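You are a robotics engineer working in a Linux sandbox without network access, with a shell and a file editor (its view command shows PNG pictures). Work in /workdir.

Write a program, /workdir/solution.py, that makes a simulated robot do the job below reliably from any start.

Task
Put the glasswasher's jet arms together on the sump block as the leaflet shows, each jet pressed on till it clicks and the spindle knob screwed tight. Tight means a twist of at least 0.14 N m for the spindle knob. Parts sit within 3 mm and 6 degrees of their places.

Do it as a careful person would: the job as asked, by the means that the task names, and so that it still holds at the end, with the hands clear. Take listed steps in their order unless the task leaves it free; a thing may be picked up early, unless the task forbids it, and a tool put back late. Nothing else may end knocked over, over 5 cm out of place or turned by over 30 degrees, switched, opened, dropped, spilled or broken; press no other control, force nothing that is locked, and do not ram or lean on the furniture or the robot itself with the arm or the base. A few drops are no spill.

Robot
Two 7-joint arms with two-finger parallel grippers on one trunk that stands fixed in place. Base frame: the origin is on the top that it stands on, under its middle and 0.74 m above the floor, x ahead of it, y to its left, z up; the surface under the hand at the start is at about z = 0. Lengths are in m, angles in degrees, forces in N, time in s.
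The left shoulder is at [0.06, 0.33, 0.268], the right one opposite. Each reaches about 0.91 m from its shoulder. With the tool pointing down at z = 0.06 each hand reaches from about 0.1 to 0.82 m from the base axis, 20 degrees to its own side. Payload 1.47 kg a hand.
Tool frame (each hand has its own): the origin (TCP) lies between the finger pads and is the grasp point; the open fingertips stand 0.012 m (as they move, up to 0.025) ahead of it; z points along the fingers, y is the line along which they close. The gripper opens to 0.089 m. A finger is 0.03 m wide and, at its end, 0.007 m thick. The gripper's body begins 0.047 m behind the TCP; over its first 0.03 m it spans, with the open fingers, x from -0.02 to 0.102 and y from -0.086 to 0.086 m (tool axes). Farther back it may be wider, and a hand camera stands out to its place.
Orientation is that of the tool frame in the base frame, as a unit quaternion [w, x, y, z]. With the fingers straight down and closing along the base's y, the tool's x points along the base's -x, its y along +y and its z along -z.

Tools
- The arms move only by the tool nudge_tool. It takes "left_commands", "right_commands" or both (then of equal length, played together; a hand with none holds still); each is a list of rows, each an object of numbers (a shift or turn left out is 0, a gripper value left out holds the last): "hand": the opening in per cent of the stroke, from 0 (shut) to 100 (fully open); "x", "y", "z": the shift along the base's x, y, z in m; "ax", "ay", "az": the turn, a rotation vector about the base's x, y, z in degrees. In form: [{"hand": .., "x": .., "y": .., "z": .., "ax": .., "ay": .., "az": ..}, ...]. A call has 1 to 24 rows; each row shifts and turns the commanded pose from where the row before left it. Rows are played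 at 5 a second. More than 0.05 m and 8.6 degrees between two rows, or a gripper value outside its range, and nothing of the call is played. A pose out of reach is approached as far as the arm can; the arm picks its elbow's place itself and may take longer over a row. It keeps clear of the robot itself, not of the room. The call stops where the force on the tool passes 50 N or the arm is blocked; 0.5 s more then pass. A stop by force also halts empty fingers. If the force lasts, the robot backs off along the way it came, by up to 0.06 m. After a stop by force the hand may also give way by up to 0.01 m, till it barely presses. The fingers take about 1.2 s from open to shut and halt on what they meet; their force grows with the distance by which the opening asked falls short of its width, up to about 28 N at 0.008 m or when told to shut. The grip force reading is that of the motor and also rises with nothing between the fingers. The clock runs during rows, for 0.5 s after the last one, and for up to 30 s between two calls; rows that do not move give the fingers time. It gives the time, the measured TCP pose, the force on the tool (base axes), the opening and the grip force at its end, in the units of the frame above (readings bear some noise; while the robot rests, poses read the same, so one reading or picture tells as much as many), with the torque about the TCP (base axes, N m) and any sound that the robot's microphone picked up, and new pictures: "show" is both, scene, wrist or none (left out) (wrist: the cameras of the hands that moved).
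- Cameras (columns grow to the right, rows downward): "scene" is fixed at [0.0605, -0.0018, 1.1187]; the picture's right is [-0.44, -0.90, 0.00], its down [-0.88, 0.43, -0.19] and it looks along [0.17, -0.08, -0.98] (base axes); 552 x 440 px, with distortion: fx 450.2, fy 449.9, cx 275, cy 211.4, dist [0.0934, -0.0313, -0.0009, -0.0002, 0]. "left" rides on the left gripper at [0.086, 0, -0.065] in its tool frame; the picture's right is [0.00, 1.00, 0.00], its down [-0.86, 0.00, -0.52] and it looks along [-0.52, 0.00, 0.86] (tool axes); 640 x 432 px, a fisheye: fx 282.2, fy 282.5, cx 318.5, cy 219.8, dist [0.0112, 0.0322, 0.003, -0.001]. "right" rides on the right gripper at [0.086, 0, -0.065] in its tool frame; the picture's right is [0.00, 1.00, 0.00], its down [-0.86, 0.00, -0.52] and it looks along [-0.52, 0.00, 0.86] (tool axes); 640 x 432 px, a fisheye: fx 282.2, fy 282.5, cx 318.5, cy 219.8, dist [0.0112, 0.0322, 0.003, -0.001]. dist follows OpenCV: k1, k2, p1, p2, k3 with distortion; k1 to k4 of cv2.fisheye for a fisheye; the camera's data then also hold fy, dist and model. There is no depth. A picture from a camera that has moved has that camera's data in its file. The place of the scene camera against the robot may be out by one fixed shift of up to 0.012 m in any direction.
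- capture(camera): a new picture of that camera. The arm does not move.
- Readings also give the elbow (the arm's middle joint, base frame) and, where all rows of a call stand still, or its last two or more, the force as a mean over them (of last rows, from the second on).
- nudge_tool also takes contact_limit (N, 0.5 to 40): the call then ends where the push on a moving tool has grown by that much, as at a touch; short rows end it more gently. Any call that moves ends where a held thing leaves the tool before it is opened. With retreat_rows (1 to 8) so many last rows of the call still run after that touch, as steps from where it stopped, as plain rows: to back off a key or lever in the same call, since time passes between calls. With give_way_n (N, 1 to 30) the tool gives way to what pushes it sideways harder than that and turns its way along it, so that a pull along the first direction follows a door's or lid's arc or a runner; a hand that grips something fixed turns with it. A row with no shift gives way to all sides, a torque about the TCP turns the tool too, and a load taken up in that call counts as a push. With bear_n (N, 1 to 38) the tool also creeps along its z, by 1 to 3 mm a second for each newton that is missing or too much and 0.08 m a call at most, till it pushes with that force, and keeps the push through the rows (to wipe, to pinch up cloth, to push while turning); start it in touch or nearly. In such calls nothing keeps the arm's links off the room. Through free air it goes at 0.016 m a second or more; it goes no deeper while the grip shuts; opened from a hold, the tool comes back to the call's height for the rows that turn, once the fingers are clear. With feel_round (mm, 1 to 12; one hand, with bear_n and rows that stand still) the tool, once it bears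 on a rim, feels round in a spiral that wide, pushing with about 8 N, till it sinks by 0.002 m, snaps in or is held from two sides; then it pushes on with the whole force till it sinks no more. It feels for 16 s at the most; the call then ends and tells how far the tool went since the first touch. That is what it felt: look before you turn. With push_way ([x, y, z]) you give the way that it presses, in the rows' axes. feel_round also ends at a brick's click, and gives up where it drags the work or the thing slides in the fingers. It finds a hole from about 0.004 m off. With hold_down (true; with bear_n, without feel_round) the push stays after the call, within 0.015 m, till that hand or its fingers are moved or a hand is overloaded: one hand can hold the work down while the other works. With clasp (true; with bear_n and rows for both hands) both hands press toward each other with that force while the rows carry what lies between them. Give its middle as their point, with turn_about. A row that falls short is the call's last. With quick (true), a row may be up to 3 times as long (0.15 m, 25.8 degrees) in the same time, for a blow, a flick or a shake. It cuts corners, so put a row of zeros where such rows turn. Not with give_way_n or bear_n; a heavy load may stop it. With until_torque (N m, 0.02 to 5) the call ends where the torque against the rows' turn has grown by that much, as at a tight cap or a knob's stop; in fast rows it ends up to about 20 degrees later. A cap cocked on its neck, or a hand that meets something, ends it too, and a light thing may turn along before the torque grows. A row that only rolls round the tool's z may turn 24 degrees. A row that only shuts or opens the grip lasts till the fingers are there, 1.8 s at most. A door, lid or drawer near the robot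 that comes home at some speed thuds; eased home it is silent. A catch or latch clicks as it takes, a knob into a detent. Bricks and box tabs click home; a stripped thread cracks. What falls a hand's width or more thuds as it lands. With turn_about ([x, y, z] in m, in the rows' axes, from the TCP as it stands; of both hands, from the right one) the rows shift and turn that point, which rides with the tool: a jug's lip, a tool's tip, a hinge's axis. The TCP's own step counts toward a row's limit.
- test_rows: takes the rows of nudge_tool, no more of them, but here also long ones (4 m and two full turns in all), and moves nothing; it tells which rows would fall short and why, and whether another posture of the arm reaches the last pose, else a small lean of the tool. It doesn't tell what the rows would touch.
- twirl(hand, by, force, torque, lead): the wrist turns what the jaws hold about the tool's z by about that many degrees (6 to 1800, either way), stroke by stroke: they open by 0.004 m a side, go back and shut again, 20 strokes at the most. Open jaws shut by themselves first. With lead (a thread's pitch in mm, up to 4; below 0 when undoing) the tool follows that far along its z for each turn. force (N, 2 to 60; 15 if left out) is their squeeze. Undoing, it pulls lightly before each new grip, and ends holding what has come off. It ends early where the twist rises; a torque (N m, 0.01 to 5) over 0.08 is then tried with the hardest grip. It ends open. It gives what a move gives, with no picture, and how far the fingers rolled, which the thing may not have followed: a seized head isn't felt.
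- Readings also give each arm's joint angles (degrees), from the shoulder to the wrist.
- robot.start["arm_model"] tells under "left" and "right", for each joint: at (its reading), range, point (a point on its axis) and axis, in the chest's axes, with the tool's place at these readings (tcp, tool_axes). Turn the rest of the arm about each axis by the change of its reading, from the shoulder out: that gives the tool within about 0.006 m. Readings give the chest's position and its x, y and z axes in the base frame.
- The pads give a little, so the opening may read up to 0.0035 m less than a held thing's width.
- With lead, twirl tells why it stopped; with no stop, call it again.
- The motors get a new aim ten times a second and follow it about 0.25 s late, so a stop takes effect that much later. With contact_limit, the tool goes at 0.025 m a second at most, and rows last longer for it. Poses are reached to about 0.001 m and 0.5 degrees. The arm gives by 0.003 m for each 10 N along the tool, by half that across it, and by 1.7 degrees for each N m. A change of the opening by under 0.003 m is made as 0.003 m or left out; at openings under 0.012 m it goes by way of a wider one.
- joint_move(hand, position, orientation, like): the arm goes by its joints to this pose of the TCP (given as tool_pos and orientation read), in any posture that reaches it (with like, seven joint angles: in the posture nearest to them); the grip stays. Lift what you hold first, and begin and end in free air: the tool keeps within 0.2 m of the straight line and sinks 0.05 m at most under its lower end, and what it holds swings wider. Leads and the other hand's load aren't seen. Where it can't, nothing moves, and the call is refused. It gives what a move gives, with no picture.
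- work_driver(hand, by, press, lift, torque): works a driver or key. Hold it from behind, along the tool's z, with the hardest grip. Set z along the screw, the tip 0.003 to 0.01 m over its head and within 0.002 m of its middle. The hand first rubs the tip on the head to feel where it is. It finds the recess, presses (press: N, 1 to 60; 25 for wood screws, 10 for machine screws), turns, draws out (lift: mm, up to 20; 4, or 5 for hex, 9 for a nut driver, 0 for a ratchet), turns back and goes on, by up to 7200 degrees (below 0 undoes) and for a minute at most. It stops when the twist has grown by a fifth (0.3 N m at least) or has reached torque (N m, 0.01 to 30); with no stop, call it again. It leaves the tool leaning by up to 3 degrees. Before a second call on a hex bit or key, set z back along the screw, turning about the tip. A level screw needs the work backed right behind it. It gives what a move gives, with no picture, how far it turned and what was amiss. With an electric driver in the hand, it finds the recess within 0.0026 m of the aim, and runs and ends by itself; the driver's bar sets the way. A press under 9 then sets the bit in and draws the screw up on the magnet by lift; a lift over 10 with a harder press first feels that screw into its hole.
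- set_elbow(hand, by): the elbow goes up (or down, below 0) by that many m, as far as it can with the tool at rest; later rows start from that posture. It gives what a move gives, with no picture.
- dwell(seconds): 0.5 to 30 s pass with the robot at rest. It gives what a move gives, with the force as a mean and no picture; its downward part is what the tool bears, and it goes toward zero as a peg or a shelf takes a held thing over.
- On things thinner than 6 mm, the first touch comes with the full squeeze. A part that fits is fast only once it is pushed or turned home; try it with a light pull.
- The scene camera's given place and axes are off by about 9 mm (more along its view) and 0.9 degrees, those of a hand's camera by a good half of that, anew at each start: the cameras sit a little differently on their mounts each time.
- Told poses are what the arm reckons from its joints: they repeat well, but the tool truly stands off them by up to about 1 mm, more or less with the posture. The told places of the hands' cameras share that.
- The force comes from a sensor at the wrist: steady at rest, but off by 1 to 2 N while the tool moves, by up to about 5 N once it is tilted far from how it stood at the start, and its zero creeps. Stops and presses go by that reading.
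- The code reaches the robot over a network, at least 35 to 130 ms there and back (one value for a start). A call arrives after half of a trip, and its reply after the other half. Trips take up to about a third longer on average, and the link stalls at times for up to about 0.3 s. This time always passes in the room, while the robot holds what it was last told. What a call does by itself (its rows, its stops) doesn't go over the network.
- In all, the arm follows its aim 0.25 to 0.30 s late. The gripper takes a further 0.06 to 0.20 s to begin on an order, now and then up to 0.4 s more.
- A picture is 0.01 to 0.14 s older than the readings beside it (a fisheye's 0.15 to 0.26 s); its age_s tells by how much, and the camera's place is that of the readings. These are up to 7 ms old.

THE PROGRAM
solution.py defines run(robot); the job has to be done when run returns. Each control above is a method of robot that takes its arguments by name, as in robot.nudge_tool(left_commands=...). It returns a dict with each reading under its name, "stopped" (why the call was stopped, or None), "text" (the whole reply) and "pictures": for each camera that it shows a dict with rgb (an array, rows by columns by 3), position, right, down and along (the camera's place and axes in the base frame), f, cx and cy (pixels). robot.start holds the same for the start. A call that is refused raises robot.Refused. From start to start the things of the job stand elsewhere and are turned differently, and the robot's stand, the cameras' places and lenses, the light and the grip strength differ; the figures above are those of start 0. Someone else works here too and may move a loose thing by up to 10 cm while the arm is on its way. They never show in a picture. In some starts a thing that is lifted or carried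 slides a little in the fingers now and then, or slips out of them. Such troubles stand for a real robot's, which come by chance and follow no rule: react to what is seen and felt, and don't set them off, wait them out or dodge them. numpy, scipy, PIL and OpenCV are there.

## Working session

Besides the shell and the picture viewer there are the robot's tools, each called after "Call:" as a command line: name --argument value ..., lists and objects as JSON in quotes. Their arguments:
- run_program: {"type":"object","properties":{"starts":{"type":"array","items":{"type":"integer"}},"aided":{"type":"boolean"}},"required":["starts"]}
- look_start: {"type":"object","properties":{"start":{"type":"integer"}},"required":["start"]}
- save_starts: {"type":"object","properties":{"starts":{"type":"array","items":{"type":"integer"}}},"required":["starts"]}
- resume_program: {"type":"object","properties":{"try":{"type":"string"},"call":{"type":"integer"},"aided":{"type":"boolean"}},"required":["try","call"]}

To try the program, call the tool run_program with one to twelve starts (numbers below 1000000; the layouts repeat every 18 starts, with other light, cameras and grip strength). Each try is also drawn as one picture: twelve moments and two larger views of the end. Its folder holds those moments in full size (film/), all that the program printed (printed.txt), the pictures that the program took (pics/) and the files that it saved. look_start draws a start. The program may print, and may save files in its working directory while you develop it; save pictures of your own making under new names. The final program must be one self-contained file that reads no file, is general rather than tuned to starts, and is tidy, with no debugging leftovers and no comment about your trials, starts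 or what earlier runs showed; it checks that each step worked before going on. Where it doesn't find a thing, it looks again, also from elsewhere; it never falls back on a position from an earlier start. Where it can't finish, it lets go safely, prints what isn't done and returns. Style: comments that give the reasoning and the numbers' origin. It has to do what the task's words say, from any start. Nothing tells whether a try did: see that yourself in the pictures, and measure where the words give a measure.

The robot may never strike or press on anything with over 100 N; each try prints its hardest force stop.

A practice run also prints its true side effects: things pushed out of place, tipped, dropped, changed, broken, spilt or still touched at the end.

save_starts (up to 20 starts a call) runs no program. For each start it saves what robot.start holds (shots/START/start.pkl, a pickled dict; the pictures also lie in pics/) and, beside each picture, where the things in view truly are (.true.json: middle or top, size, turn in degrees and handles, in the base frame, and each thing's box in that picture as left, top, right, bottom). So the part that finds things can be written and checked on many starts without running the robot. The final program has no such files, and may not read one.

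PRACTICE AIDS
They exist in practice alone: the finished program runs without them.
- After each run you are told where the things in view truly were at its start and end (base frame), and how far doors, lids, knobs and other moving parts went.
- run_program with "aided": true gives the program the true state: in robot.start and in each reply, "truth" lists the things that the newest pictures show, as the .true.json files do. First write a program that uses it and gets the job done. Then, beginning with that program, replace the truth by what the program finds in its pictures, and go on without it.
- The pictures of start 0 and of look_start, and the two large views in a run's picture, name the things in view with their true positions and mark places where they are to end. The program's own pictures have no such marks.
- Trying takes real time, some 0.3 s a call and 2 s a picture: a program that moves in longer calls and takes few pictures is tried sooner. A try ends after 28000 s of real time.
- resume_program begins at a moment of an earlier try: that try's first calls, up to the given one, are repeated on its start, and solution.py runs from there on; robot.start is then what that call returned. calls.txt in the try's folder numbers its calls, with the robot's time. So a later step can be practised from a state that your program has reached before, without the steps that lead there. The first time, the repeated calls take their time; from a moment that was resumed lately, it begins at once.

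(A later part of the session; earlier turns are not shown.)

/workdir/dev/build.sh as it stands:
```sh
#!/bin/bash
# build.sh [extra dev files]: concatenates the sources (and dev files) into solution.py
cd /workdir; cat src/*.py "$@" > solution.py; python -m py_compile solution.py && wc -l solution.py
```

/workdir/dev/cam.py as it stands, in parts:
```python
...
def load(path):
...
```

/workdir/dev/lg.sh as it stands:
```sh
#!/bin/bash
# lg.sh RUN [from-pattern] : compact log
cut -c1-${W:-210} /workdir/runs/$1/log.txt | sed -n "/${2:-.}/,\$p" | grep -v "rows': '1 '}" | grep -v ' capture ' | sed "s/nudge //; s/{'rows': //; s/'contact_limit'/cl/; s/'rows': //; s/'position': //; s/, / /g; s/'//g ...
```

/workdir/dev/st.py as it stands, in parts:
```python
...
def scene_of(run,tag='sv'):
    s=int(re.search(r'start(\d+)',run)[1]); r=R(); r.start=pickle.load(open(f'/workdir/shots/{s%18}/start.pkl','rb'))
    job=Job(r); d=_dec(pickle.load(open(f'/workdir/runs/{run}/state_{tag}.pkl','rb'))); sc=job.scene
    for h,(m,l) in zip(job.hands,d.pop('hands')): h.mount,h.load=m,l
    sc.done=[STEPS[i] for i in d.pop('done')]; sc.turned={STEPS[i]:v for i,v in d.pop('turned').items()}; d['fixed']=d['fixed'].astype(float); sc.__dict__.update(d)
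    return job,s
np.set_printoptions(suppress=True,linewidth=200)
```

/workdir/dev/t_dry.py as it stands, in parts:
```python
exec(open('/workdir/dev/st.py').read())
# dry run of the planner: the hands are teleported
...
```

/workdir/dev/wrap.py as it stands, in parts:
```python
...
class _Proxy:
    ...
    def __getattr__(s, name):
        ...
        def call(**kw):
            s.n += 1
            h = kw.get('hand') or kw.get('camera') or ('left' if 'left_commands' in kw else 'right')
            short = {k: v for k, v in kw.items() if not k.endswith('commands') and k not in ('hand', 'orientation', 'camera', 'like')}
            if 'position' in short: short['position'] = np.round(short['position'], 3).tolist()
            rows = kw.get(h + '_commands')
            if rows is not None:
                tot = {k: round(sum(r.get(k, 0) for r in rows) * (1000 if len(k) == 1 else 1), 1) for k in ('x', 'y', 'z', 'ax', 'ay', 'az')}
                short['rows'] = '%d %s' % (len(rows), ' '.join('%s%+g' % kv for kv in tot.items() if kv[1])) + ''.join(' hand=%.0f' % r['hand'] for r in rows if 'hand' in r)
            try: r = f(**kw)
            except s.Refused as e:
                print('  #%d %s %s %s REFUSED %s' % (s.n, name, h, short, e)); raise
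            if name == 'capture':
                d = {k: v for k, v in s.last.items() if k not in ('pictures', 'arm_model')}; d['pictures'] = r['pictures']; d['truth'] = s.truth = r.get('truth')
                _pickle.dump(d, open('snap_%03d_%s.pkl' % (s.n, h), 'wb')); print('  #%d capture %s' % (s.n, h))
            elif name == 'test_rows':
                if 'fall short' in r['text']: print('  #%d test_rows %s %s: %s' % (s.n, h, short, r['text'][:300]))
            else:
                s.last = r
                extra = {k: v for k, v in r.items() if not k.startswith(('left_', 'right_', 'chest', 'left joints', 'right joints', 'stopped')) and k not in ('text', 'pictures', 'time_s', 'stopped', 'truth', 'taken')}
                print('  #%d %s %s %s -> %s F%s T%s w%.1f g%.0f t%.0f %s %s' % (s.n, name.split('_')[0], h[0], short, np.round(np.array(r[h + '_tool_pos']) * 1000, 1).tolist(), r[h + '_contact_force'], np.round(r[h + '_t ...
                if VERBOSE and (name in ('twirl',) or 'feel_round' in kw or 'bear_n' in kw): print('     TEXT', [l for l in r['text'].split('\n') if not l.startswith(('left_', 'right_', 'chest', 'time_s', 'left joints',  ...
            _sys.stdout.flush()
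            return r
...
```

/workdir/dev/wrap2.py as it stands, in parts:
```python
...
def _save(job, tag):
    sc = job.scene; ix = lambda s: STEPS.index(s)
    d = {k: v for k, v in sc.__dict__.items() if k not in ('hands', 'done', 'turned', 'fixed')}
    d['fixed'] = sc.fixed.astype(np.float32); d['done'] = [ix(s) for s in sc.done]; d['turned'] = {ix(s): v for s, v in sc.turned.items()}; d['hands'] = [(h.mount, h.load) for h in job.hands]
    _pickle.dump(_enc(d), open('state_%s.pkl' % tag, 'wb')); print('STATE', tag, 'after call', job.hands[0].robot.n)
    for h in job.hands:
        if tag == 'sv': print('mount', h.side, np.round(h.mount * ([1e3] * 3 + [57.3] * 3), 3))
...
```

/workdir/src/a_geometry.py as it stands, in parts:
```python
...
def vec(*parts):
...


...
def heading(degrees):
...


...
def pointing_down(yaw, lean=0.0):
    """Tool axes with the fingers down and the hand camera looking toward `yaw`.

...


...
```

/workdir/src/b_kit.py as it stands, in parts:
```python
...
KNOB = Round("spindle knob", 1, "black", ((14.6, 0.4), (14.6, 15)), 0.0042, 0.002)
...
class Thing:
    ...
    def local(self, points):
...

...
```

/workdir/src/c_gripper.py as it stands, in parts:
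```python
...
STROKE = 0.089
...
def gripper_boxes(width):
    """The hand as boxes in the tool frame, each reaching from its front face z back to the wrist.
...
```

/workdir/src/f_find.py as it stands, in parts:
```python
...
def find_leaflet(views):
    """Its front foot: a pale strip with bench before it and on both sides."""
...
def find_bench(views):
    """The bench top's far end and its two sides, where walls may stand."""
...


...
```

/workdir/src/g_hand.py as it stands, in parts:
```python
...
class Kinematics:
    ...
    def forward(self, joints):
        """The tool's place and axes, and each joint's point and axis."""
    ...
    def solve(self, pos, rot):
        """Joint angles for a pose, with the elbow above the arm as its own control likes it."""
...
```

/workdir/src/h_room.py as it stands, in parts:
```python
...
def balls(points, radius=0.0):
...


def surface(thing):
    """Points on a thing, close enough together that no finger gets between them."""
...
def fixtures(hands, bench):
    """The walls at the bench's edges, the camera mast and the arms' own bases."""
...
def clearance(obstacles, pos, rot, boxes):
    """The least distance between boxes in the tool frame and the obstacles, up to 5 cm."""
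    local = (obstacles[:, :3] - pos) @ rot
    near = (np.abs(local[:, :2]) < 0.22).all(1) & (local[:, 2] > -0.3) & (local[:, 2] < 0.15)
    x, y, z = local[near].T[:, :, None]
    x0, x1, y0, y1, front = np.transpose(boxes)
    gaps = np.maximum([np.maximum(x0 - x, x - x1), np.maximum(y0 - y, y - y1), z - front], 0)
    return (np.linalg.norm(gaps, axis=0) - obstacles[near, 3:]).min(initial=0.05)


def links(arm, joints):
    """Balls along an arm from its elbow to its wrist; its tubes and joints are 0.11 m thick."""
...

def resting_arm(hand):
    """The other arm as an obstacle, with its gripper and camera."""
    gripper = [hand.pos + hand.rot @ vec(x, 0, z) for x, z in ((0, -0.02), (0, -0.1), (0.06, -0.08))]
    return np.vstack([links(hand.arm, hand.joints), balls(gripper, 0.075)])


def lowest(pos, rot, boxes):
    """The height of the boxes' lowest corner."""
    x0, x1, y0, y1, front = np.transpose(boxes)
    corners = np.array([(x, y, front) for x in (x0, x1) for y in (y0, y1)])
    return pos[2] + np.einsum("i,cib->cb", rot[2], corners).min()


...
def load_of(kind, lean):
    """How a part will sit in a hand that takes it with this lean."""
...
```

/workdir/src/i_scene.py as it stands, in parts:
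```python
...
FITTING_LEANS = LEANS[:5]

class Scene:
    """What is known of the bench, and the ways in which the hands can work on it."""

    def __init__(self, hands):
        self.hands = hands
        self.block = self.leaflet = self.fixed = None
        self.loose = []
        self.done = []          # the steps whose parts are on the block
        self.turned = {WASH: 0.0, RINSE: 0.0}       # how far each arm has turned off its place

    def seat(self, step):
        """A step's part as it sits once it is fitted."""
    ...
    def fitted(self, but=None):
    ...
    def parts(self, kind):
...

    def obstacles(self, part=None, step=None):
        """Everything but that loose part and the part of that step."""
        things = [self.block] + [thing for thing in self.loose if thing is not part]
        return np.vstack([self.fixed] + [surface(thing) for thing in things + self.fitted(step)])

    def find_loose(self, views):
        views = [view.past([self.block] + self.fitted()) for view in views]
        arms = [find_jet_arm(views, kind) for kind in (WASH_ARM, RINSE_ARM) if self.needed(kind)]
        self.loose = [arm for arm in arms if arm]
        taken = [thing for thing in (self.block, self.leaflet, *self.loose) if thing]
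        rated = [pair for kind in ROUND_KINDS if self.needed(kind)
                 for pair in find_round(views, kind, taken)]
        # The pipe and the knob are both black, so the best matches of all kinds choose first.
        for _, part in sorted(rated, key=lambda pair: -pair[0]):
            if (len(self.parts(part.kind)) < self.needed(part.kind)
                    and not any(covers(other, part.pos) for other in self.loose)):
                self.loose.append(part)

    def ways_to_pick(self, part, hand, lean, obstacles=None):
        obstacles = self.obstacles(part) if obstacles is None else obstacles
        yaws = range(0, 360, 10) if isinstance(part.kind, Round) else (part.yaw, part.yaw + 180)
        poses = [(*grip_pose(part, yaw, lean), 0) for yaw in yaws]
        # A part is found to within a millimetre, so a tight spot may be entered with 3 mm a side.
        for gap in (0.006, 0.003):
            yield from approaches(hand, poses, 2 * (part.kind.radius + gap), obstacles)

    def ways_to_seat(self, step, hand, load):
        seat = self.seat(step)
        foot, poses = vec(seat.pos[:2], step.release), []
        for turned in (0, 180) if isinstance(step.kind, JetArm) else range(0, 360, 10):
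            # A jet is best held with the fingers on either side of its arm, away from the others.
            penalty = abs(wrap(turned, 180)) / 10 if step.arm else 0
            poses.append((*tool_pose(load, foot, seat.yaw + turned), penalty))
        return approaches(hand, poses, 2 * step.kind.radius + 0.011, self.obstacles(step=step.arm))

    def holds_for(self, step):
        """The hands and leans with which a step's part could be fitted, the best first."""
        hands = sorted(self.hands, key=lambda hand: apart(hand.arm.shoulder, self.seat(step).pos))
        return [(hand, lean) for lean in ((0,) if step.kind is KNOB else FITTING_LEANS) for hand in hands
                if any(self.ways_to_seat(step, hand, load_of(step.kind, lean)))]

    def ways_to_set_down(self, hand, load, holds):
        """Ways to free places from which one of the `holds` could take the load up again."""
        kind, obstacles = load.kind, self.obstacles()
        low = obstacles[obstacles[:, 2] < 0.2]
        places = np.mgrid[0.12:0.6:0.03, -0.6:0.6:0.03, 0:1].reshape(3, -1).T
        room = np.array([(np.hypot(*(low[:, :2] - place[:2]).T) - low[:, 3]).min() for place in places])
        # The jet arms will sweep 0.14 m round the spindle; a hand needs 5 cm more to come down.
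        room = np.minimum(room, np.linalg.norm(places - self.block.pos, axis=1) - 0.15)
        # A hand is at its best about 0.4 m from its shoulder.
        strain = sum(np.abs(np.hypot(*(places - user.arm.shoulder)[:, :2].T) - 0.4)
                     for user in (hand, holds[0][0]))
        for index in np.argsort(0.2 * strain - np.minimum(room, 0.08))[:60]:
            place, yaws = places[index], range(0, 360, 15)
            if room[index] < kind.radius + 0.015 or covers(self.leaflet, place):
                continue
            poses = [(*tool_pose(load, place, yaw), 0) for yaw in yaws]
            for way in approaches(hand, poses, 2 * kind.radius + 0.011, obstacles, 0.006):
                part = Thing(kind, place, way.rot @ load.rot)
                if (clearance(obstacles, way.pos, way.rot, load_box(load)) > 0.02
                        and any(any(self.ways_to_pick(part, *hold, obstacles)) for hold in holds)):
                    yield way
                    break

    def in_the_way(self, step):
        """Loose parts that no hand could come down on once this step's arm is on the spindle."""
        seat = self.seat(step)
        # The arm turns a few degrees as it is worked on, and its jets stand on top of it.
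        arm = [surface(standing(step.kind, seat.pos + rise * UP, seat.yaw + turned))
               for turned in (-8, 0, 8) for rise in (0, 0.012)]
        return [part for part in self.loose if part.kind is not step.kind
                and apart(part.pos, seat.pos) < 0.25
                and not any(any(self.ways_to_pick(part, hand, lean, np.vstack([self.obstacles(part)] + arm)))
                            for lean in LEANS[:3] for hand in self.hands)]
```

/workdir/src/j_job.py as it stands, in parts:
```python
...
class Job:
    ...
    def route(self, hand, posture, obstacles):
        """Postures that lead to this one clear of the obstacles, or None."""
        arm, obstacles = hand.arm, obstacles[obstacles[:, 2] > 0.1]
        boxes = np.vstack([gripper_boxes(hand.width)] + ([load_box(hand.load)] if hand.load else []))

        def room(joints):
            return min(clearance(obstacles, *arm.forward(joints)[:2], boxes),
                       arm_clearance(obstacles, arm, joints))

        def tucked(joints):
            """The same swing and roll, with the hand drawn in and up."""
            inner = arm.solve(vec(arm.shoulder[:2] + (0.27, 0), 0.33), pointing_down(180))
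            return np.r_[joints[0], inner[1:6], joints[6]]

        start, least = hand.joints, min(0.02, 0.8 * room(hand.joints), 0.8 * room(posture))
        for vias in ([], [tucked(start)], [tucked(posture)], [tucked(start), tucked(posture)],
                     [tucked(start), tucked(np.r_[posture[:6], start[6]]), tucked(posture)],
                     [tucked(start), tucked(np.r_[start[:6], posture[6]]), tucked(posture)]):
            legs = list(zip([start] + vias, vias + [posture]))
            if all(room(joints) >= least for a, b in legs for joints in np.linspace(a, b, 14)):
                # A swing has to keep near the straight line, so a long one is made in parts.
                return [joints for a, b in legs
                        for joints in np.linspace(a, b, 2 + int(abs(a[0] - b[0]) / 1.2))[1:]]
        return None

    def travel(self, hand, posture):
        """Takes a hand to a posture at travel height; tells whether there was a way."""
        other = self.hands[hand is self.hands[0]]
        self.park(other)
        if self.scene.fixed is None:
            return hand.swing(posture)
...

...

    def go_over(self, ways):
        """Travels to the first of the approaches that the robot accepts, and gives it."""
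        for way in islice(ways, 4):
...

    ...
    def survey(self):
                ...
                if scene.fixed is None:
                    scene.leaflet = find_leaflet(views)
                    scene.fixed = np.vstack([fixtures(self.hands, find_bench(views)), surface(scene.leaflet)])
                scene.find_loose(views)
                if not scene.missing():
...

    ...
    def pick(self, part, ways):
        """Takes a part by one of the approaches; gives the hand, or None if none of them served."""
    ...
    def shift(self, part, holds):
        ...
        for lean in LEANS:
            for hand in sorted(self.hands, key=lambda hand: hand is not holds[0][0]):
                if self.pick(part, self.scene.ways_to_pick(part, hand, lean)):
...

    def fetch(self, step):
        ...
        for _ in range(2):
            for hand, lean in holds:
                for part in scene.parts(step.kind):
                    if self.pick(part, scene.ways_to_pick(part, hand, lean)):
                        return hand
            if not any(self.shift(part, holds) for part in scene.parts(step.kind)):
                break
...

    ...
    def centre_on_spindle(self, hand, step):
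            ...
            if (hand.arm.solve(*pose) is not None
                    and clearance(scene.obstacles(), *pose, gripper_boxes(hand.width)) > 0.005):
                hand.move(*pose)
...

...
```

```bash
cd /workdir; python - <<'E'
def sub(path, old, new):
    s=open(path).read(); assert s.count(old)==1,(path,old,s.count(old)); open(path,'w').write(s.replace(old,new))
def between(path,a,b,new):
    s=open(path).read(); i=s.index(a); j=s.index(b,i); open(path,'w').write(s[:i]+new+s[j:])
sub('src/h_room.py','''    near = (np.abs(local[:, :2]) < 0.22).all(1) & (local[:, 2] > -0.3) & (local[:, 2] < 0.15)
''','''    # Even at travel height the gripper ends 0.45 m up; what is higher only matters to the arm.
    near = (np.abs(local[:, :2]) < 0.25).all(1) & (obstacles[:, 2] < 0.45)
''')
between('src/h_room.py','def resting_arm(','def lowest(','''def parking(hand, walls=None):
    """Joints that fold an arm away, as far to its own side as the walls allow, if they are known."""
    for swing in (10,) if walls is None else (65, 50, 35, 20, 10):
        yaw = swing if hand.side == "left" else -swing
        pos, rot = vec(hand.arm.shoulder[:2], 0.33) + 0.27 * heading(yaw), pointing_down(yaw + 180)
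        if swing == 10 or clearance(walls, pos, rot, gripper_boxes(STROKE)) > 0.03:
            return hand.arm.solve(pos, rot)


def resting_arm(arm, joints):
    """An arm as an obstacle to the other one, with its gripper and camera."""
    pos, rot = arm.forward(joints)[:2]
    gripper = [pos + rot @ vec(x, 0, z) for x, z in ((0, -0.02), (0, -0.1), (0.06, -0.08))]
    return np.vstack([links(arm, joints), balls(gripper, 0.075)])


''')
sub('src/i_scene.py','''        self.loose = []
        self.done''','''        self.parked = {hand: parking(hand) for hand in hands}
        self.loose = []
        self.done''')
between('src/i_scene.py','    def obstacles(','    def find_loose(','''    def other(self, hand):
        return self.hands[hand is self.hands[0]]

    def obstacles(self, hand, part=None, step=None):
        """All that is in a hand's way, but for that loose part and the part of that step."""
        things = [self.block] + [thing for thing in self.loose if thing is not part]
        idle = self.other(hand)
        return np.vstack([self.fixed, resting_arm(idle.arm, self.parked[idle])]
                         + [surface(thing) for thing in things + self.fitted(step)])

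    def find_room(self, views):
        self.leaflet = find_leaflet(views)
        self.fixed = np.vstack([fixtures(self.hands, find_bench(views)), surface(self.leaflet)])
        self.parked = {hand: parking(hand, self.fixed) for hand in self.hands}

''')
between('src/i_scene.py','    def ways_to_pick(','        yaws = range','''    def ways_to_pick(self, part, hand, lean, also=()):
        obstacles = np.vstack([self.obstacles(hand, part), *also])
''')
sub('src/i_scene.py','self.obstacles(step=step.arm))','\n                          self.obstacles(hand, step=step.arm))')
between('src/i_scene.py','    def holds_for(','    def ways_to_set_down(','''    def holds_for(self, step):
        """The hands and leans with which a step's part could be fitted."""
        return [(hand, lean) for lean in ((0,) if step.kind is KNOB else FITTING_LEANS)
                for hand in self.hands if any(self.ways_to_seat(step, hand, load_of(step.kind, lean)))]

''')
sub('src/i_scene.py','kind, obstacles = load.kind, self.obstacles()','kind, obstacles = load.kind, self.obstacles(hand)')
sub('src/i_scene.py','self.ways_to_pick(part, *hold, obstacles)','self.ways_to_pick(part, *hold)')
sub('src/i_scene.py','self.ways_to_pick(part, hand, lean, np.vstack([self.obstacles(part)] + arm))','self.ways_to_pick(part, hand, lean, arm)')
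between('src/i_scene.py','        # A hand is at its best','        for index in','''        effort = strain(hand, places) + np.min([strain(taker, places, lean) for taker, lean in holds], 0)
''')
sub('src/i_scene.py','np.argsort(0.2 * strain - np.minimum(room, 0.08))','np.argsort(0.2 * effort - np.minimum(room, 0.08))')
sub('src/i_scene.py','''class Scene:''','''def strain(hand, pos, lean=0):
    """How awkward a place is for a hand, which is at its best upright and 0.4 m from its shoulder."""
    reach = np.linalg.norm((pos - hand.arm.shoulder)[..., :2], axis=-1)
    return np.maximum(np.abs(reach - 0.4), 0.1) + abs(lean) / 30


class Scene:''')
J='src/j_job.py'
sub(J,'''        start, least = hand.joints, min(0.02, 0.8 * room(hand.joints), 0.8 * room(posture))
''','''        start, least = hand.joints, min(0.02, room(hand.joints) - 0.002, room(posture) - 0.002)
        if room(posture) < 0.002:
            return None
''')
between(J,'    def travel(','    def go_over(','''    def swing(self, hand, posture, obstacles):
        if np.abs(hand.joints - posture).max() < 0.02:
            return True
        route = [posture] if obstacles is None else self.route(hand, posture, obstacles)
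        return route is not None and all(hand.swing(joints) for joints in route)

    def travel(self, hand, posture):
        """Parks the other arm and goes to a posture at travel height; tells whether it got there."""
        scene, idle = self.scene, self.scene.other(hand)
        # Before the first look nothing is known, but nothing on the bench is as high as the hands.
        if scene.fixed is None:
            return self.swing(idle, scene.parked[idle], None) and self.swing(hand, posture, None)
        self.swing(idle, scene.parked[idle], scene.obstacles(idle))
        return self.swing(hand, posture, scene.obstacles(hand))

''')
sub(J,'''                    scene.leaflet = find_leaflet(views)
                    scene.fixed = np.vstack([fixtures(self.hands, find_bench(views)), surface(scene.leaflet)])
''','''                    scene.find_room(views)
''')
sub(J,'clearance(scene.obstacles(), *pose','clearance(scene.obstacles(hand), *pose')
sub(J,'''sorted(self.hands, key=lambda hand: hand is not holds[0][0])''','''sorted(self.hands, key=lambda hand: strain(hand, part.pos))''')
sub(J,'''            for hand, lean in holds:
                for part in scene.parts(step.kind):
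                    if self.pick(part, scene.ways_to_pick(part, hand, lean)):
                        return hand
''','''            choices = [(strain(hand, part.pos, lean) + strain(hand, scene.seat(step).pos), hand, lean, part)
                       for hand, lean in holds for part in scene.parts(step.kind)]
            for _, hand, lean, part in sorted(choices, key=lambda choice: choice[0]):
                if self.pick(part, scene.ways_to_pick(part, hand, lean)):
                    return hand
''')
s=open('dev/wrap2.py').read()
s=s.replace("if k not in ('hands', 'done', 'turned', 'fixed')","if k not in ('hands', 'done', 'turned', 'fixed', 'parked')").replace("    sc.__dict__.update(d)\n","    sc.__dict__.update(d); sc.parked = {h: parking(h, sc.fixed) for h in job.hands}\n")
open('dev/wrap2.py','w').write(s)
sub('dev/st.py','sc.__dict__.update(d)','sc.__dict__.update(d); sc.parked={h:parking(h,sc.fixed) for h in job.hands}')
E
(timeout 550 python dev/t_dry.py runs/013_* > /tmp/d1.txt 2>&1 &) ; timeout 550 python dev/t_dry.py runs/014_* > /tmp/d2.txt 2>&1; sleep 8; cat /tmp/d1.txt /tmp/d2.txt
```

```text
0 ovL fiR slR waL blR blR blR blL blR blR spR spL >(0.15,0.00) reR >(0.42,-0.48) riL reR reL8 slL spR | swings [28, 41] t=14
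1 ovR fiR slR waL blR blR blR blL blR8 blR15 spL reR >(0.54,-0.45) riL reR reL slR spR15 >(0.12,0.12) spR | swings [24, 42] t=12
2 ovR fiL slR blL >(0.51,0.42) waL blR blR blR blL blL^0.25 blL spR reL >(0.15,0.00) riL reR reL-8 slR spR | swings [35, 36] t=12
3 ovR fiR8 slR waL blR blR blR blL blL^0.25 blR8 spR riL reR reL slR spR | swings [21, 37] t=12
4 ovR fiR slR blL >(0.54,0.24) waL blR blR blR blL blL8 blL spL8 spL >(0.54,0.21) riR-8 reR reR8 slR spL | swings [22, 30] t=11
5 ovR fiL slR waL blR blR blR blL blR blL spR riL reR reL slR8 spL8 >(0.15,0.00) spR | swings [34, 43] t=13
6 ovR fiR slR reL15 >(0.54,0.30) waL blR blR blR blR blR blL spR8 riL reR reL slR spR | swings [23, 36] t=12
7 ovL fiR slL waL blR blR blR blL blR blR spR reR >(0.54,-0.45) riL reR reL slL spR | swings [26, 34] t=12
8 ovR fiR slR blL >(0.15,0.00) reR >(0.15,0.12) waL blR blR blR blL blR8 blL8 spR33 >(0.36,-0.60) spR riL reR reR slR spR | swings [24, 49] t=11
9 ovR fiL slR reR8 >(0.36,-0.60) waL blR blR blR blL blR blL spR riL reR reR15 slL8 spR | swings [27, 41] t=13
10 ovR fiR15 slL blR15 >(0.54,-0.42) waL blL blL blL blL blL blR spR reL >(0.54,0.24) riR reR reL slR8 spR15 >(0.21,-0.60) spR | swings [31, 44] t=13
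11 ovR fiR slR waL blR blL blR blL blR blL spL15 riL reR reR slL spR | swings [27, 36] t=9
12 ovR8 fiR slR waL blR blR blR blL blR blL spR reL >(0.15,0.00) riL reR reL slR spL | swings [30, 41] t=13
13 ovR fiR slR spR22 >(0.15,0.12) reL >(0.42,0.39) waL^0.25 blR blR blR blR blR blL8 spR riR reR8 reL slR spR | swings [19, 43] t=13
14 ovR fiR slR waL blR blR blR blL blL^0.25 blL spR8 riR reR reL slR spR | swings [18, 32] t=15
15 ovR fiL slR blL >(0.54,0.36) waL blR blL blR blL blR blL spL reR >(0.54,-0.45) riR reR reL slR spR | swings [35, 41] t=14
16 ovL fiL slR blL >(0.54,0.21) spR >(0.51,-0.54) waL blR blR blR blL blR blL spR riR8 reR reR15 slL spR | swings [27, 38] t=12
17 ovR fiL >(0.36,0.00) fiR slR spL15 >(0.15,0.03) waL blR blR blR blR blR8 blR8 spR riR reR reR slL spR | swings [16, 39] t=12
```

```bash
cd /workdir; dev/build.sh dev/wrap.py dev/wrap2.py
```

```text
1718 solution.py
```

Call:
run_program --starts '[36,49]' --aided true

```text
start 36: the program ran to its end; ended at 454 s after 340 calls; force stops 0; side effects: sa wash is still touched; picture: runs/015_start36/film.png
truly, at the start (base frame, m): filter middle [0.221, -0.498, 0.025], turned -133.0 degrees; overflow pipe middle [0.207, -0.087, 0.026], turned 68.0 degrees; slip ring middle [0.463, 0.136, 0.005], turned -168.0 degrees; slip ring middle [0.152, -0.084, 0.005], turned -115.0 degrees; wash arm middle [0.399, 0.279, 0.014], turned -90.0 degrees; spacer middle [0.434, -0.355, 0.011], turned 149.0 degrees; rinse arm middle [0.302, 0.332, 0.011], turned -96.0 degrees; blue jet middle [0.442, -0.17, 0.009], turned 25.0 degrees; blue jet middle [0.378, 0.032, 0.009], turned 113.0 degrees; blue jet middle [0.294, 0.139, 0.009], turned 133.0 degrees; blue jet middle [0.229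, 0.207, 0.009], turned 94.0 degrees; blue jet middle [0.064, -0.085, 0.009], turned -17.0 degrees; blue jet middle [0.587, 0.217, 0.009], turned 114.0 degrees; red jet middle [0.419, -0.102, 0.009], turned 79.0 degrees; red jet middle [0.224, -0.387, 0.009], turned -75.0 degrees; spindle knob middle [0.154, -0.204, 0.008], turned 27.0 degrees
truly, at the end (base frame, m): filter middle [0.325, -0.235, 0.033], turned -33.0 degrees; overflow pipe middle [0.326, -0.1, 0.034], turned 77.0 degrees; slip ring middle [0.463, 0.136, 0.005], turned -168.0 degrees; slip ring middle [0.325, -0.168, 0.071], turned -158.0 degrees; wash arm middle [0.324, -0.168, 0.276], turned -90.0 degrees; spacer middle [0.434, -0.355, 0.011], turned 149.0 degrees; rinse arm middle [0.302, 0.332, 0.011], turned -96.0 degrees; blue jet middle [0.442, -0.17, 0.009], turned 25.0 degrees; blue jet middle [0.378, 0.032, 0.009], turned 113.0 degrees; blue jet middle [0.294, 0.139, 0.009], turned 133.0 degrees; blue jet middle [0.229, 0.207, 0.009], turned 94.0 degrees; blue jet middle [0.064, -0.085, 0.009], turned -17.0 degrees; blue jet middle [0.587, 0.217, 0.009], turned 114.0 degrees; red jet middle [0.419, -0.102, 0.009], turned 79.0 degrees; red jet middle [0.224, -0.387, 0.009], turned -75.0 degrees; spindle knob middle [0.154, -0.204, 0.008], turned 27.0 degrees
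CRASH ry_out()
    ~~~~~~~~~~~~~~~~~~~~^^
  File "solution.py", line 1589, in carry_out
    self.insist(self.fit, step)
    ~~~~~~~~~~~^^^^^^^^^^^^^^^^
  File "solution.py", line 1582, in insist
    raise Trouble("giving up")
<run_path>.Trouble: giving up

start 49: the program ran to its end; ended at 803 s after 422 calls; force stops 0; side effects: sa wash is still touched; picture: runs/015_start49/film.png
truly, at the start (base frame, m): filter middle [0.376, -0.566, 0.025], turned -16.0 degrees; overflow pipe middle [0.381, -0.645, 0.026], turned -24.0 degrees; slip ring middle [0.179, -0.122, 0.005], turned -157.0 degrees; slip ring middle [0.245, -0.091, 0.005], turned 36.0 degrees; wash arm middle [0.473, 0.183, 0.014], turned 73.0 degrees; spacer middle [0.307, -0.623, 0.011], turned -100.0 degrees; rinse arm middle [0.243, 0.081, 0.011], turned 82.0 degrees; blue jet middle [0.304, -0.038, 0.009], turned 171.0 degrees; blue jet middle [0.346, -0.134, 0.009], turned 53.0 degrees; blue jet middle [0.397, -0.327, 0.009], turned -149.0 degrees; blue jet middle [0.154, -0.296, 0.009], turned 111.0 degrees; blue jet middle [0.368, 0.137, 0.009], turned 161.0 degrees; blue jet middle [0.326, 0.042, 0.009], turned 134.0 degrees; red jet middle [0.247, -0.166, 0.009], turned 141.0 degrees; red jet middle [0.2, -0.479, 0.009], turned -100.0 degrees; spindle knob middle [0.103, -0.455, 0.008], turned -95.0 degrees
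truly, at the end (base frame, m): filter middle [0.275, -0.386, 0.033], turned 87.0 degrees; overflow pipe middle [0.275, -0.25, 0.034], turned -44.0 degrees; slip ring middle [0.179, -0.122, 0.005], turned -157.0 degrees; slip ring middle [0.275, -0.317, 0.071], turned -16.0 degrees; wash arm middle [0.291, -0.325, 0.169], turned 90.0 degrees; spacer middle [0.307, -0.623, 0.011], turned -100.0 degrees; rinse arm middle [0.243, 0.081, 0.011], turned 82.0 degrees; blue jet middle [0.397, -0.327, 0.009], turned -149.0 degrees; blue jet middle [0.154, -0.296, 0.009], turned 111.0 degrees; blue jet middle [0.368, 0.137, 0.009], turned 161.0 degrees; red jet middle [0.2, -0.479, 0.009], turned -100.0 degrees; spindle knob middle [0.419, -0.061, 0.008], turned 20.0 degrees; sump block middle [0.275, -0.317, 0.078], turned -90.0 degrees; jet arm leaflet middle [0.562, -0.33, 0.133], turned -95.0 degrees
CRASH ry_out()
    ~~~~~~~~~~~~~~~~~~~~^^
  File "solution.py", line 1589, in carry_out
    self.insist(self.fit, step)
    ~~~~~~~~~~~^^^^^^^^^^^^^^^^
  File "solution.py", line 1582, in insist
    raise Trouble("giving up")
<run_path>.Trouble: giving up
```

```bash
cd /workdir; grep -E "^(FIT|STEP|Trouble|SHIFT|NO SNAP)" runs/015_start36/log.txt | cut -c1-170 | head -60; grep -E "^(FIT|STEP|Trouble|SHIFT|NO SNAP)" runs/015_start49/log.txt | cut -c1-170 | sed -n '/STEP 3/,$p' | head -30
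```

```text
STEP 0 overflow pipe -0.068
FIT pick overflow pipe d[-2.8 -0.6  0. ] r[0. 0. 0.] at [206.9 -87.4   0. ] yaw 0.0 worth 0.69 
FIT check_load overflow pipe d[1.1 0.  0. ] r[-0. -1.  0.] at [206.9 -86.1  50.2] yaw 110.0 worth 0.86 free [-1.3  0.  58.4] tilt -0.8 w0.86
FIT check_load overflow pipe d[ 0. -0.  0.] r[ 0. -0.  0.] at [324.4 -96.6 231.6] yaw 120.0 worth 0.91 free [-1.3 -0.  58.4] tilt 0.2 w0.92
FIT check_block block d[-0.9 -0.6  0. ] r[0.  0.  0.1] at [ 325.4 -168.5    0. ] yaw -90.0 worth 0.79 
FIT check_load overflow pipe d[-0.2  0.  -0. ] r[-0.   0.3  0. ] at [ 325.5 -100.5   51.2] yaw 120.1 worth 0.92 free [-1.   0.  58.2] tilt 0.4 w0.95
FIT check_block block d[-0.4  0.5  0. ] r[ 0.   0.  -0.2] at [ 325.  -167.9    0. ] yaw -90.2 worth 0.58 
FIT check_seated overflow pipe d[ 0.6 -0.9 -0.3] r[0. 0. 0.] at [ 325.8 -100.8    7.7] yaw -90.2 worth 0.61 
STEP 1 filter 0.068
FIT pick filter d[-5.5 -3.5  0. ] r[0. 0. 0.] at [ 221.3 -498.2    0. ] yaw 0.0 worth 0.68 
FIT check_load filter d[-0.5  0.1  0. ] r[ 0.   0.2 -0. ] at [ 222.4 -498.6   50.1] yaw 140.0 worth 0.68 free [ 1.9  0.2 54.1] tilt 0.3 w0.75
FIT check_load filter d[0.4 0.3 0. ] r[-0.  -0.3 -0. ] at [ 326.2 -236.6  234.8] yaw -120.4 worth 0.58 free [ 0.5  0.3 55.1] tilt -0.3 w0.61
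FIT check_block block d[1.9 3.6 0. ] r[0.  0.  0.3] at [ 326.9 -164.4    0. ] yaw -89.9 worth 0.69 
FIT check_load filter d[-0.2  0.   0. ] r[-0.   0.2 -0. ] at [ 326.4 -232.    51.1] yaw -120.4 worth 0.65 free [ 1.2  0.4 54.5] tilt 0.2 w0.66
FIT check_block block d[-1.5 -3.   0. ] r[0.  0.  0.1] at [ 325.4 -167.4    0. ] yaw -89.8 worth 0.42 
FIT check_seated filter d[0.4 2.3 1. ] r[0. 0. 0.] at [ 325.9 -233.1    9. ] yaw -89.8 worth 0.66 
STEP 2 slip ring 0
FIT pick slip ring d[-2.4  0.6  0. ] r[0. 0. 0.] at [151.9 -83.    0. ] yaw 0.0 worth 0.87 
FIT check_load slip ring d[ 1.1 -0.1  0. ] r[-0.   0.6 -0. ] at [151.9 -83.7  50. ] yaw -110.0 worth 0.65 free [-2.6 -0.1 27.6] tilt -1.4 w0.82
FIT check_load slip ring d[ 0.2  0.1 -0. ] r[-0.   1.4  0. ] at [ 327.  -166.9  264.4] yaw -149.8 worth 0.65 free [ 1.3  0.2 23.7] tilt 2.5 w0.75
FIT check_block block d[2.5 1.9 0. ] r[0.  0.  0.1] at [ 327.9 -165.5    0. ] yaw -89.8 worth 0.62 
FIT check_load slip ring d[ 0.   0.1 -0. ] r[ 0.  -0.2  0. ] at [ 310.6 -175.6  175.6] yaw -149.9 worth 0.63 free [ 0.9  0.2 23.9] tilt 0.5 w0.69
FIT centre_on_spindle block d[-1.9 -1.5  0. ] r[0. 0. 0.] at [ 326.  -166.9    0. ] yaw -89.8 worth 0.60 
FIT check_seated slip ring d[ 0.5 -0.2  0. ] r[0. 0. 0.] at [ 326.5 -167.2   66. ] yaw -89.8 worth 0.73 
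STEP 3 wash arm 0
FIT pick wash arm d[ 0.8 -0.7  0. ] r[ 0.   0.  -0.1] at [399.3 277.8   0. ] yaw 89.9 worth 0.95 
FIT check_load wash arm d[ 0.1 -0.   0. ] r[ 0.   0.2 -0. ] at [398.8 278.2  50.1] yaw 90.0 worth 0.74 free [ 0.1 -0.1 27.4] tilt -0.0 w0.77
FIT check_load wash arm d[ 0. -0. -0.] r[ 0.  0. -0.] at [ 326.5 -167.5  262.4] yaw 90.0 worth 0.71 free [-0.2 -0.1 27.6] tilt -0.2 w0.68
FIT check_block block d[-6. -6.  0.] r[0. 0. 0.] at [ 320.  -172.9    0. ] yaw -89.8 worth 0.00 
Trouble: the block is not where it was.
STEP 3 wash arm 0
FIT pick wash arm d[-1.6  0.8  0. ] r[ 0.   0.  -0.3] at [149.8   2.5   0. ] yaw 104.7 worth 0.83 
FIT check_load wash arm d[1.1 0.  0. ] r[-0.   0.8 -0.1] at [150.    1.9  49.6] yaw -75.4 worth 0.69 free [-1.3  0.1 27.6] tilt 0.5 w0.67
FIT check_load wash arm d[0.2 0.2 0. ] r[ 0.  -0.4 -0. ] at [ 325.6 -165.4  262.8] yaw -90.1 worth 0.71 free [-0.9  0.2 27. ] tilt -0.3 w0.73
FIT check_block block d[-6. -6.  0.] r[0. 0. 0.] at [ 319.5 -173.7    0. ] yaw -89.9 worth 0.00 
Trouble: the block is not where it was.
STEP 3 wash arm 0
FIT pick wash arm d[1.1 0.9 0. ] r[ 0.   0.  -0.1] at [149.7 121.5   0. ] yaw 75.0 worth 0.85 
FIT check_load wash arm d[ 0.4  0.  -0. ] r[0.  0.9 0.1] at [150.2 120.9  50. ] yaw -104.9 worth 0.67 free [-1.2  0.1 27.7] tilt 0.3 w0.70
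FIT check_load wash arm d[0.2 0.1 0. ] r[-0.  -0.3 -0.1] at [ 324.8 -165.9  262.8] yaw -90.3 worth 0.68 free [-0.6  0.1 27.2] tilt -0.2 w0.69
FIT check_block block d[-6. -6.  0.] r[0. 0. 0.] at [ 319.7 -174.2    0. ] yaw -90.1 worth 0.00 
Trouble: the block is not where it was.
STEP 3 wash arm 0
FIT pick wash arm d[0.3 1.3 0. ] r[0. 0. 0.] at [150.8 122.    0. ] yaw 75.1 worth 0.80 
FIT check_load wash arm d[1.2 0.1 0. ] r[-0.   0.2 -0.1] at [150.7 120.7  49.7] yaw -105.0 worth 0.63 free [-1.8  0.1 27.8] tilt 0.3 w0.71
FIT check_load wash arm d[-0.2 -0.1 -0. ] r[0.  0.5 0. ] at [ 324.5 -167.6  262.7] yaw -90.0 worth 0.68 free [-0.9  0.1 27.1] tilt 0.5 w0.67
FIT check_block block d[-6. -6.  0.] r[0. 0. 0.] at [ 319.1 -173.9    0. ] yaw -90.1 worth 0.00 
Trouble: the block is not where it was.
STEP 3 wash arm 0
SHIFT spindle knob [ 0.107 -0.454  0.   ]
FIT pick spindle knob d[-2.9 -2.   0. ] r[0. 0. 0.] at [ 104.  -456.1    0. ] yaw 0.0 worth 0.76 
FIT check_load spindle knob d[-0.3 -0.  -0. ] r[-0.   2.1  0. ] at [ 110.9 -475.6   50.4] yaw 110.0 worth 0.65 free [ 7.6  0.1 32.7] tilt 0.7 w0.68
SHIFT red jet [ 0.248 -0.169  0.   ]
FIT pick red jet d[-0.7  2.6  0. ] r[0. 0. 0.] at [ 247.4 -166.3    0. ] yaw 0.0 worth 0.84 
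FIT check_load red jet d[ 0.7 -0.   0. ] r[ 0.  -0.4  0. ] at [ 246.9 -166.1   50.3] yaw 110.0 worth 0.63 free [-0.6 -0.1 27.6] tilt -0.0 w0.60
FIT pick wash arm d[ 1.2 -1.2  0. ] r[ 0.   0.  -0.1] at [472.4 182.6   0. ] yaw 73.1 worth 0.92 
FIT check_load wash arm d[ 0.5 -0.1 -0. ] r[-0. -0. -0.] at [472.7 182.6  49.3] yaw 73.1 worth 0.68 free [ 0.3 -0.  27.6] tilt 0.2 w0.72
FIT check_load wash arm d[ 0.1 -0.   0. ] r[-0.  -0.1  0.1] at [ 275.9 -317.   222.2] yaw 90.0 worth 0.68 free [ 0.  -0.1 27.7] tilt -0.2 w0.71
FIT check_block block d[-1.4 -4.3  0. ] r[0.  0.  0.4] at [ 273.9 -321.5    0. ] yaw -89.8 worth 0.88 
FIT check_load wash arm d[0.  0.1 0. ] r[ 0. -0.  0.] at [ 258.6 -319.   200.2] yaw 89.9 worth 0.68 free [ 0.  -0.1 27.7] tilt -0.0 w0.72
FIT centre_on_spindle block d[-4. -4.  0.] r[0. 0. 0.] at [ 269.9 -325.5    0. ] yaw -89.8 worth 0.00 
Trouble: the wash arm does not go in.
STEP 3 wash arm 0
FIT pick wash arm d[1.7 0.7 0. ] r[0.  0.  0.1] at [541.  209.5   0. ] yaw 137.4 worth 0.90 
FIT check_load wash arm d[ 1.1 -0.3  0. ] r[ 0.  -0.5  0.1] at [540.4 210.6  50. ] yaw 137.6 worth 0.66 free [-1.2 -0.2 27.6] tilt -0.2 w0.74
FIT check_load wash arm d[-0.5  0.7 -0. ] r[0.  0.9 0.2] at [ 275.7 -316.6  223.1] yaw 90.8 worth 0.35 free [-0.4  0.4 27.2] tilt 0.9 w0.35
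FIT check_block block d[-3.  -1.1  0. ] r[ 0.   0.  -0.1] at [ 273.5 -318.3    0. ] yaw -89.6 worth 0.88 
FIT check_load wash arm d[-0.6 -0.1 -0. ] r[-0.   0.8 -0.2] at [ 258.1 -318.   200.7] yaw 90.6 worth 0.38 free [ 0.5  0.3 26.7] tilt 1.2 w0.36
FIT centre_on_spindle block d[-4. -4.  0.] r[0. 0. 0.] at [ 269.5 -322.3    0. ] yaw -89.6 worth 0.00 
Trouble: the wash arm does not go in.
STEP 3 wash arm 0
FIT pick wash arm d[1.4 0.5 0. ] r[0.  0.  0.3] at [539.8 210.3   0. ] yaw 132.9 worth 0.88 
FIT check_load wash arm d[ 0.4 -0.2  0. ] r[ 0.  -0.4  0.1] at [539.  210.8  49.8] yaw 133.0 worth 0.76 free [-1.2 -0.2 27.6] tilt -0.2 w0.76
FIT check_load wash arm d[-0.2  0.4 -0. ] r[-0.  0.  0.] at [ 276.4 -316.6  222.6] yaw 90.1 worth 0.31 free [-0.   0.3 26.6] tilt 0.2 w0.31
FIT check_block block d[-3.1 -4.3  0. ] r[0.  0.  0.1] at [ 273.3 -321.2    0. ] yaw -89.7 worth 0.88 
FIT check_load wash arm d[-0.9  0.  -0. ] r[-0.   0.8 -0.2] at [ 258.  -319.4  200.1] yaw 89.9 worth 0.36 free [ 0.3  0.3 27.2] tilt 0.7 w0.33
FIT centre_on_spindle block d[-4. -4.  0.] r[0. 0. 0.] at [ 269.3 -325.2    0. ] yaw -89.7 worth 0.00 
Trouble: the wash arm does not go in.
```

```bash
cd /workdir; W=250 dev/lg.sh 015_start49 "FIT check_block block d.-1.4 -4.3" | head -16; grep -c . runs/015_start49/log.txt; tail -1 runs/015_start49/log.txt;  W=200 dev/lg.sh 015_start49 "SHIFT spindle" | head -24
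```

```text
FIT check_block block d[-1.4 -4.3  0. ] r[0.  0.  0.4] at [ 273.9 -321.5    0. ] yaw -89.8 worth 0.88 
  #186 l 2 x-36.9 y-4.2 z-46.1 ax-0.1 -> [258.6 -319.1 228.0] F[-0.1 -0.7 -2.4] T[0.1 -0.02 0.0] w44.0 g27 t246  {left hand out of reach approached as far as the arm can: row 2 (row 2: the arm would meet the other arm; sho
FIT check_load wash arm d[0.  0.1 0. ] r[ 0. -0.  0.] at [ 258.6 -319.   200.2] yaw 89.9 worth 0.68 free [ 0.  -0.1 27.7] tilt -0.0 w0.72
FIT centre_on_spindle block d[-4. -4.  0.] r[0. 0. 0.] at [ 269.9 -325.5    0. ] yaw -89.8 worth 0.00 
  #189 l 1 x+35.1 z-15 az+0.3 -> [292.5 -319.2 213.3] F[-0.3 -0.6 -2.2] T[0.08 -0.04 0.0] w44.0 g27 t249  {head pan tilt: [-11.5 61.0]
  #190 l {cl: 4 3 z-98.4 -> [292.4 -319.8 184.1] F[-0.2 -0.5 -2.1] T[0.06 -0.04 0.0] w44.0 g27 t251 row 2: TOUCH {head pan tilt: [-11.5 61.0]
  #191 l {bear_n: 10 feel_round: 3 push_way: [0 0 -1] 3  -> [293.5 -322.6 183.6] F[1.8 -0.8 5.4] T[0.09 0.04 -0.01] w44.0 g28 t268  {the left tool went since the first touch: [0.0009 -0.0029 -0.0004] head pan 
     TEXT [the left tool went since the first touch: [0.0009 -0.0029 -0.0004] head pan tilt: [-11.5 61.0]]
  #192 l {cl: 4 2 z-68.7 -> [292.3 -322.4 183.3] F[-0.1 -0.5 -2.3] T[0.07 -0.02 0.0] w44.0 g28 t269 row 1: TOUCH {head pan tilt: [-11.5 61.0]
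  #193 l {bear_n: 10 feel_round: 3 push_way: [0 0 -1] 3  -> [292.1 -325.3 183.0] F[1.9 -0.5 5.4] T[0.12 0.03 -0.02] w44.0 g28 t287  {the left tool went since the first touch: [-0.0001 -0.0029 -0.0004] head pan,
     TEXT [the left tool went since the first touch: [-0.0001 -0.0029 -0.0004] head pan tilt: [-11.5 61.0]]
  #194 l {cl: 4 2 z-68.1 -> [290.9 -325.1 182.4] F[-0.3 -0.3 -2.2] T[0.05 -0.05 0.0] w44.0 g28 t288 row 1: TOUCH {head pan tilt: [-11.5 61.0]
  #195 l {bear_n: 10 feel_round: 3 push_way: [0 0 -1] 3  -> [288.1 -323.6 182.0] F[-2.9 -2.2 6.7] T[0.04 0.13 0.03] w44.0 g27 t305  {the left tool went since the first touch: [-0.0018 0.0021 -0.0001] head pan 
     TEXT [the left tool went since the first touch: [-0.0018 0.0021 -0.0001] head pan tilt: [-11.5 61.0]]
  #196 l {cl: 4 2 z-67.1 -> [288.3 -323.5 182.0] F[-0.1 -0.4 -1.7] T[0.06 -0.04 0.0] w44.0 g28 t306 row 1: TOUCH {head pan tilt: [-11.5 61.0]
  #197 l {bear_n: 10 feel_round: 3 push_way: [0 0 -1] 3  -> [287.7 -322.6 182.2] F[-1.7 -2.0 6.9] T[0.03 0.09 0.02] w44.0 g28 t323  {the left tool went since the first touch: [-0.0006 0.0021 0.0002] head pan t
506
cpu 45
SHIFT spindle knob [ 0.107 -0.454  0.   ]
  #121 joint r {[0.248 -0.452 0.292] -> [247.0 -452.3 292.5] F[0.1 0.2 0.1] T[-0.03 0.0 0.0] w45.1 g0 t165  {head pan tilt: [-11.5 61.0]
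  #122 joint r {[0.143 -0.553 0.29] -> [142.9 -554.0 290.1] F[0.3 0.3 0.1] T[-0.04 0.0 0.01] w45.1 g0 t167  {head pan tilt: [-11.5 61.0]
  #124 r 1  hand=46 -> [143.1 -553.8 290.1] F[0.0 0.3 0.2] T[-0.04 -0.04 0.0] w41.2 g0 t168  {head pan tilt: [-11.5 61.0]
  #125 r 6 x-26.3 y+72.3 z-190.6 -> [116.1 -481.2 99.0] F[0.3 0.4 0.3] T[-0.05 0.0 0.02] w41.2 g0 t170  {head pan tilt: [-11.5 61.0]
FIT pick spindle knob d[-2.9 -2.   0. ] r[0. 0. 0.] at [ 104.  -456.1    0. ] yaw 0.0 worth 0.76 
  #128 r 2 x-9.8 y+16.9 z-50 -> [106.6 -463.7 49.2] F[0.2 0.4 0.2] T[-0.06 -0.01 0.02] w41.2 g0 t172  {head pan tilt: [-11.5 61.0]
  #129 r {cl: 5 1 x-2.5 y+6.8 z-18 -> [104.2 -457.0 30.9] F[0.2 0.3 0.2] T[-0.03 -0.01 0.0] w41.2 g0 t173  {head pan tilt: [-11.5 61.0]
  #130 r 1  hand=0 -> [104.3 -457.0 31.1] F[0.2 0.3 0.3] T[-0.02 -0.01 -0.01] w28.8 g28 t175  {head pan tilt: [-11.5 61.0]
  #131 r 2 x+6.9 y-19 z+50 -> [111.2 -475.9 81.5] F[0.2 0.3 -0.2] T[-0.01 -0.01 0.01] w28.8 g28 t176  {head pan tilt: [-11.5 61.0]
FIT check_load spindle knob d[-0.3 -0.  -0. ] r[-0.   2.1  0. ] at [ 110.9 -475.6   50.4] yaw 110.0 worth 0.65 free [ 7.6  0.1 32.7] tilt 0.7 w0.68
  #134 r 6 x+28.8 y-79.1 z+208.6 -> [140.3 -555.5 289.9] F[0.1 0.2 -0.1] T[-0.02 -0.02 0.01] w28.8 g28 t178  {head pan tilt: [-11.5 61.0]
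  #135 joint r {[0.306 -0.398 0.307] -> [306.6 -397.9 307.4] F[0.2 0.4 -0.3] T[-0.06 0.02 0.0] w28.8 g28 t180  {head pan tilt: [-11.5 61.0]
  #136 joint r {[0.269 -0.159 0.33] -> [268.7 -158.6 329.5] F[0.1 0.2 -0.4] T[-0.02 0.01 0.01] w28.8 g28 t182  {head pan tilt: [-11.5 61.0]
  #137 joint r {[0.491 0.011 0.25] -> [490.3 11.0 250.0] F[-0.1 0.3 0.1] T[-0.06 0.0 -0.01] w28.8 g28 t184  {head pan tilt: [-11.5 61.0]
  #139 r 6 x-64.7 y-65.2 z-203.9 -> [426.4 -54.0 46.3] F[0.2 0.4 0.4] T[-0.05 0.02 -0.03] w28.8 g28 t186  {head pan tilt: [-11.5 61.0]
  #140 r 1 x-4.8 y-4.8 z-7 -> [421.7 -59.3 38.7] F[-0.1 0.4 -0.2] T[-0.09 0.0 0.01] w28.8 g28 t187  {head pan tilt: [-11.5 61.0]
  #141 r {cl: 3 6 z-10 -> [421.5 -58.9 31.4] F[0.2 0.3 0.3] T[-0.06 0.01 -0.01] w28.8 g28 t189 row 6: TOUCH {head pan tilt: [-11.5 61.0]
  #142 r 1  hand=45 -> [421.4 -59.0 31.4] F[0.0 0.2 0.0] T[-0.07 0.01 -0.01] w39.5 g0 t190  {head pan tilt: [-11.5 61.0]
  #143 r 6 x+69.9 y+69.7 z+218.6 -> [490.2 10.9 250.8] F[0.0 0.4 -0.4] T[-0.1 0.03 0.0] w40.0 g0 t192  {head pan tilt: [-11.5 61.0]
SHIFT red jet [ 0.248 -0.169  0.   ]
  #144 joint r {[0.273 -0.164 0.33] -> [272.3 -163.6 329.8] F[0.0 0.2 0.2] T[-0.04 -0.01 0.0] w40.0 g0 t194  {head pan tilt: [-11.5 61.0]
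  #145 joint r {[0.322 -0.393 0.33] -> [322.3 -393.2 329.9] F[0.0 0.1 -0.1] T[-0.01 -0.02 0.01] w40.0 g0 t196  {head pan tilt: [-11.5 61.0]
  #146 joint r {[0.174 -0.575 0.33] -> [173.7 -575.1 329.6] F[0.2 0.3 -0.1] T[-0.05 0.02 0.01] w40.0 g0 t198  {head pan tilt: [-11.5 61.0]
```

```bash
cd /workdir; grep -h -o "out of reach.*" runs/015_start*/log.txt | cut -c1-330 | sort | uniq -c; grep -h -E "REFUSED|test_rows" runs/015_start*/log.txt | cut -c1-400 | head; python - <<'E'
import pickle
s=pickle.load(open('/workdir/shots/13/start.pkl','rb')); print(s.keys()); print(s['arm_model']['right']['range'])
E
sed -i "s/if not k.startswith(('left_', 'right_', 'chest', 'left joints', 'right joints', 'stopped'))/if not k.startswith(('left_', 'right_', 'chest', 'left joints', 'right joints', 'stopped', 'head'))/; s/if not l.startswith(('left_', 'right_', 'chest', 'time_s',/if not l.startswith(('head', 'left_', 'right_', 'chest', 'time_s',/" dev/wrap.py
```

```text
      1 out of reach, approached as far as the arm can': 'row 2 (row 2: the arm is stretched; short by 0.022 m and 0.0 degrees)', 'head pan, tilt': [-11.5, 61.0]}
      1 out of reach, approached as far as the arm can': 'row 2 (row 2: the arm would meet the other arm; short by 0.029 m and 0.0 degrees)', 'head pan, tilt': [-11.5, 61.0]}
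      3 out of reach, approached as far as the arm can': 'row 2 (row 2: the arm would meet the other arm; short by 0.03 m and 0.0 degrees)', 'head pan, tilt': [-11.5, 61.0]}
dict_keys(['stopped', 'text', 'time_s', 'left_tool_pos', 'left_orientation', 'left_contact_force', 'left_torque', 'left_width', 'left_grasp_force', 'left_joint angles', 'left_elbow', 'right_tool_pos', 'right_orientation', 'right_contact_force', 'right_torque', 'right_width', 'right_grasp_force', 'right_joint angles', 'right_elbow', 'chest position', 'chest axes', 'head pan, tilt', 'pictures', 'arm_model'])
[[-175.0, 175.0], [-116.0, 118.0], [-175.0, 175.0], [-3.0, 181.0], [-175.0, 175.0], [-95.0, 178.0], [-175.0, 175.0]]
```

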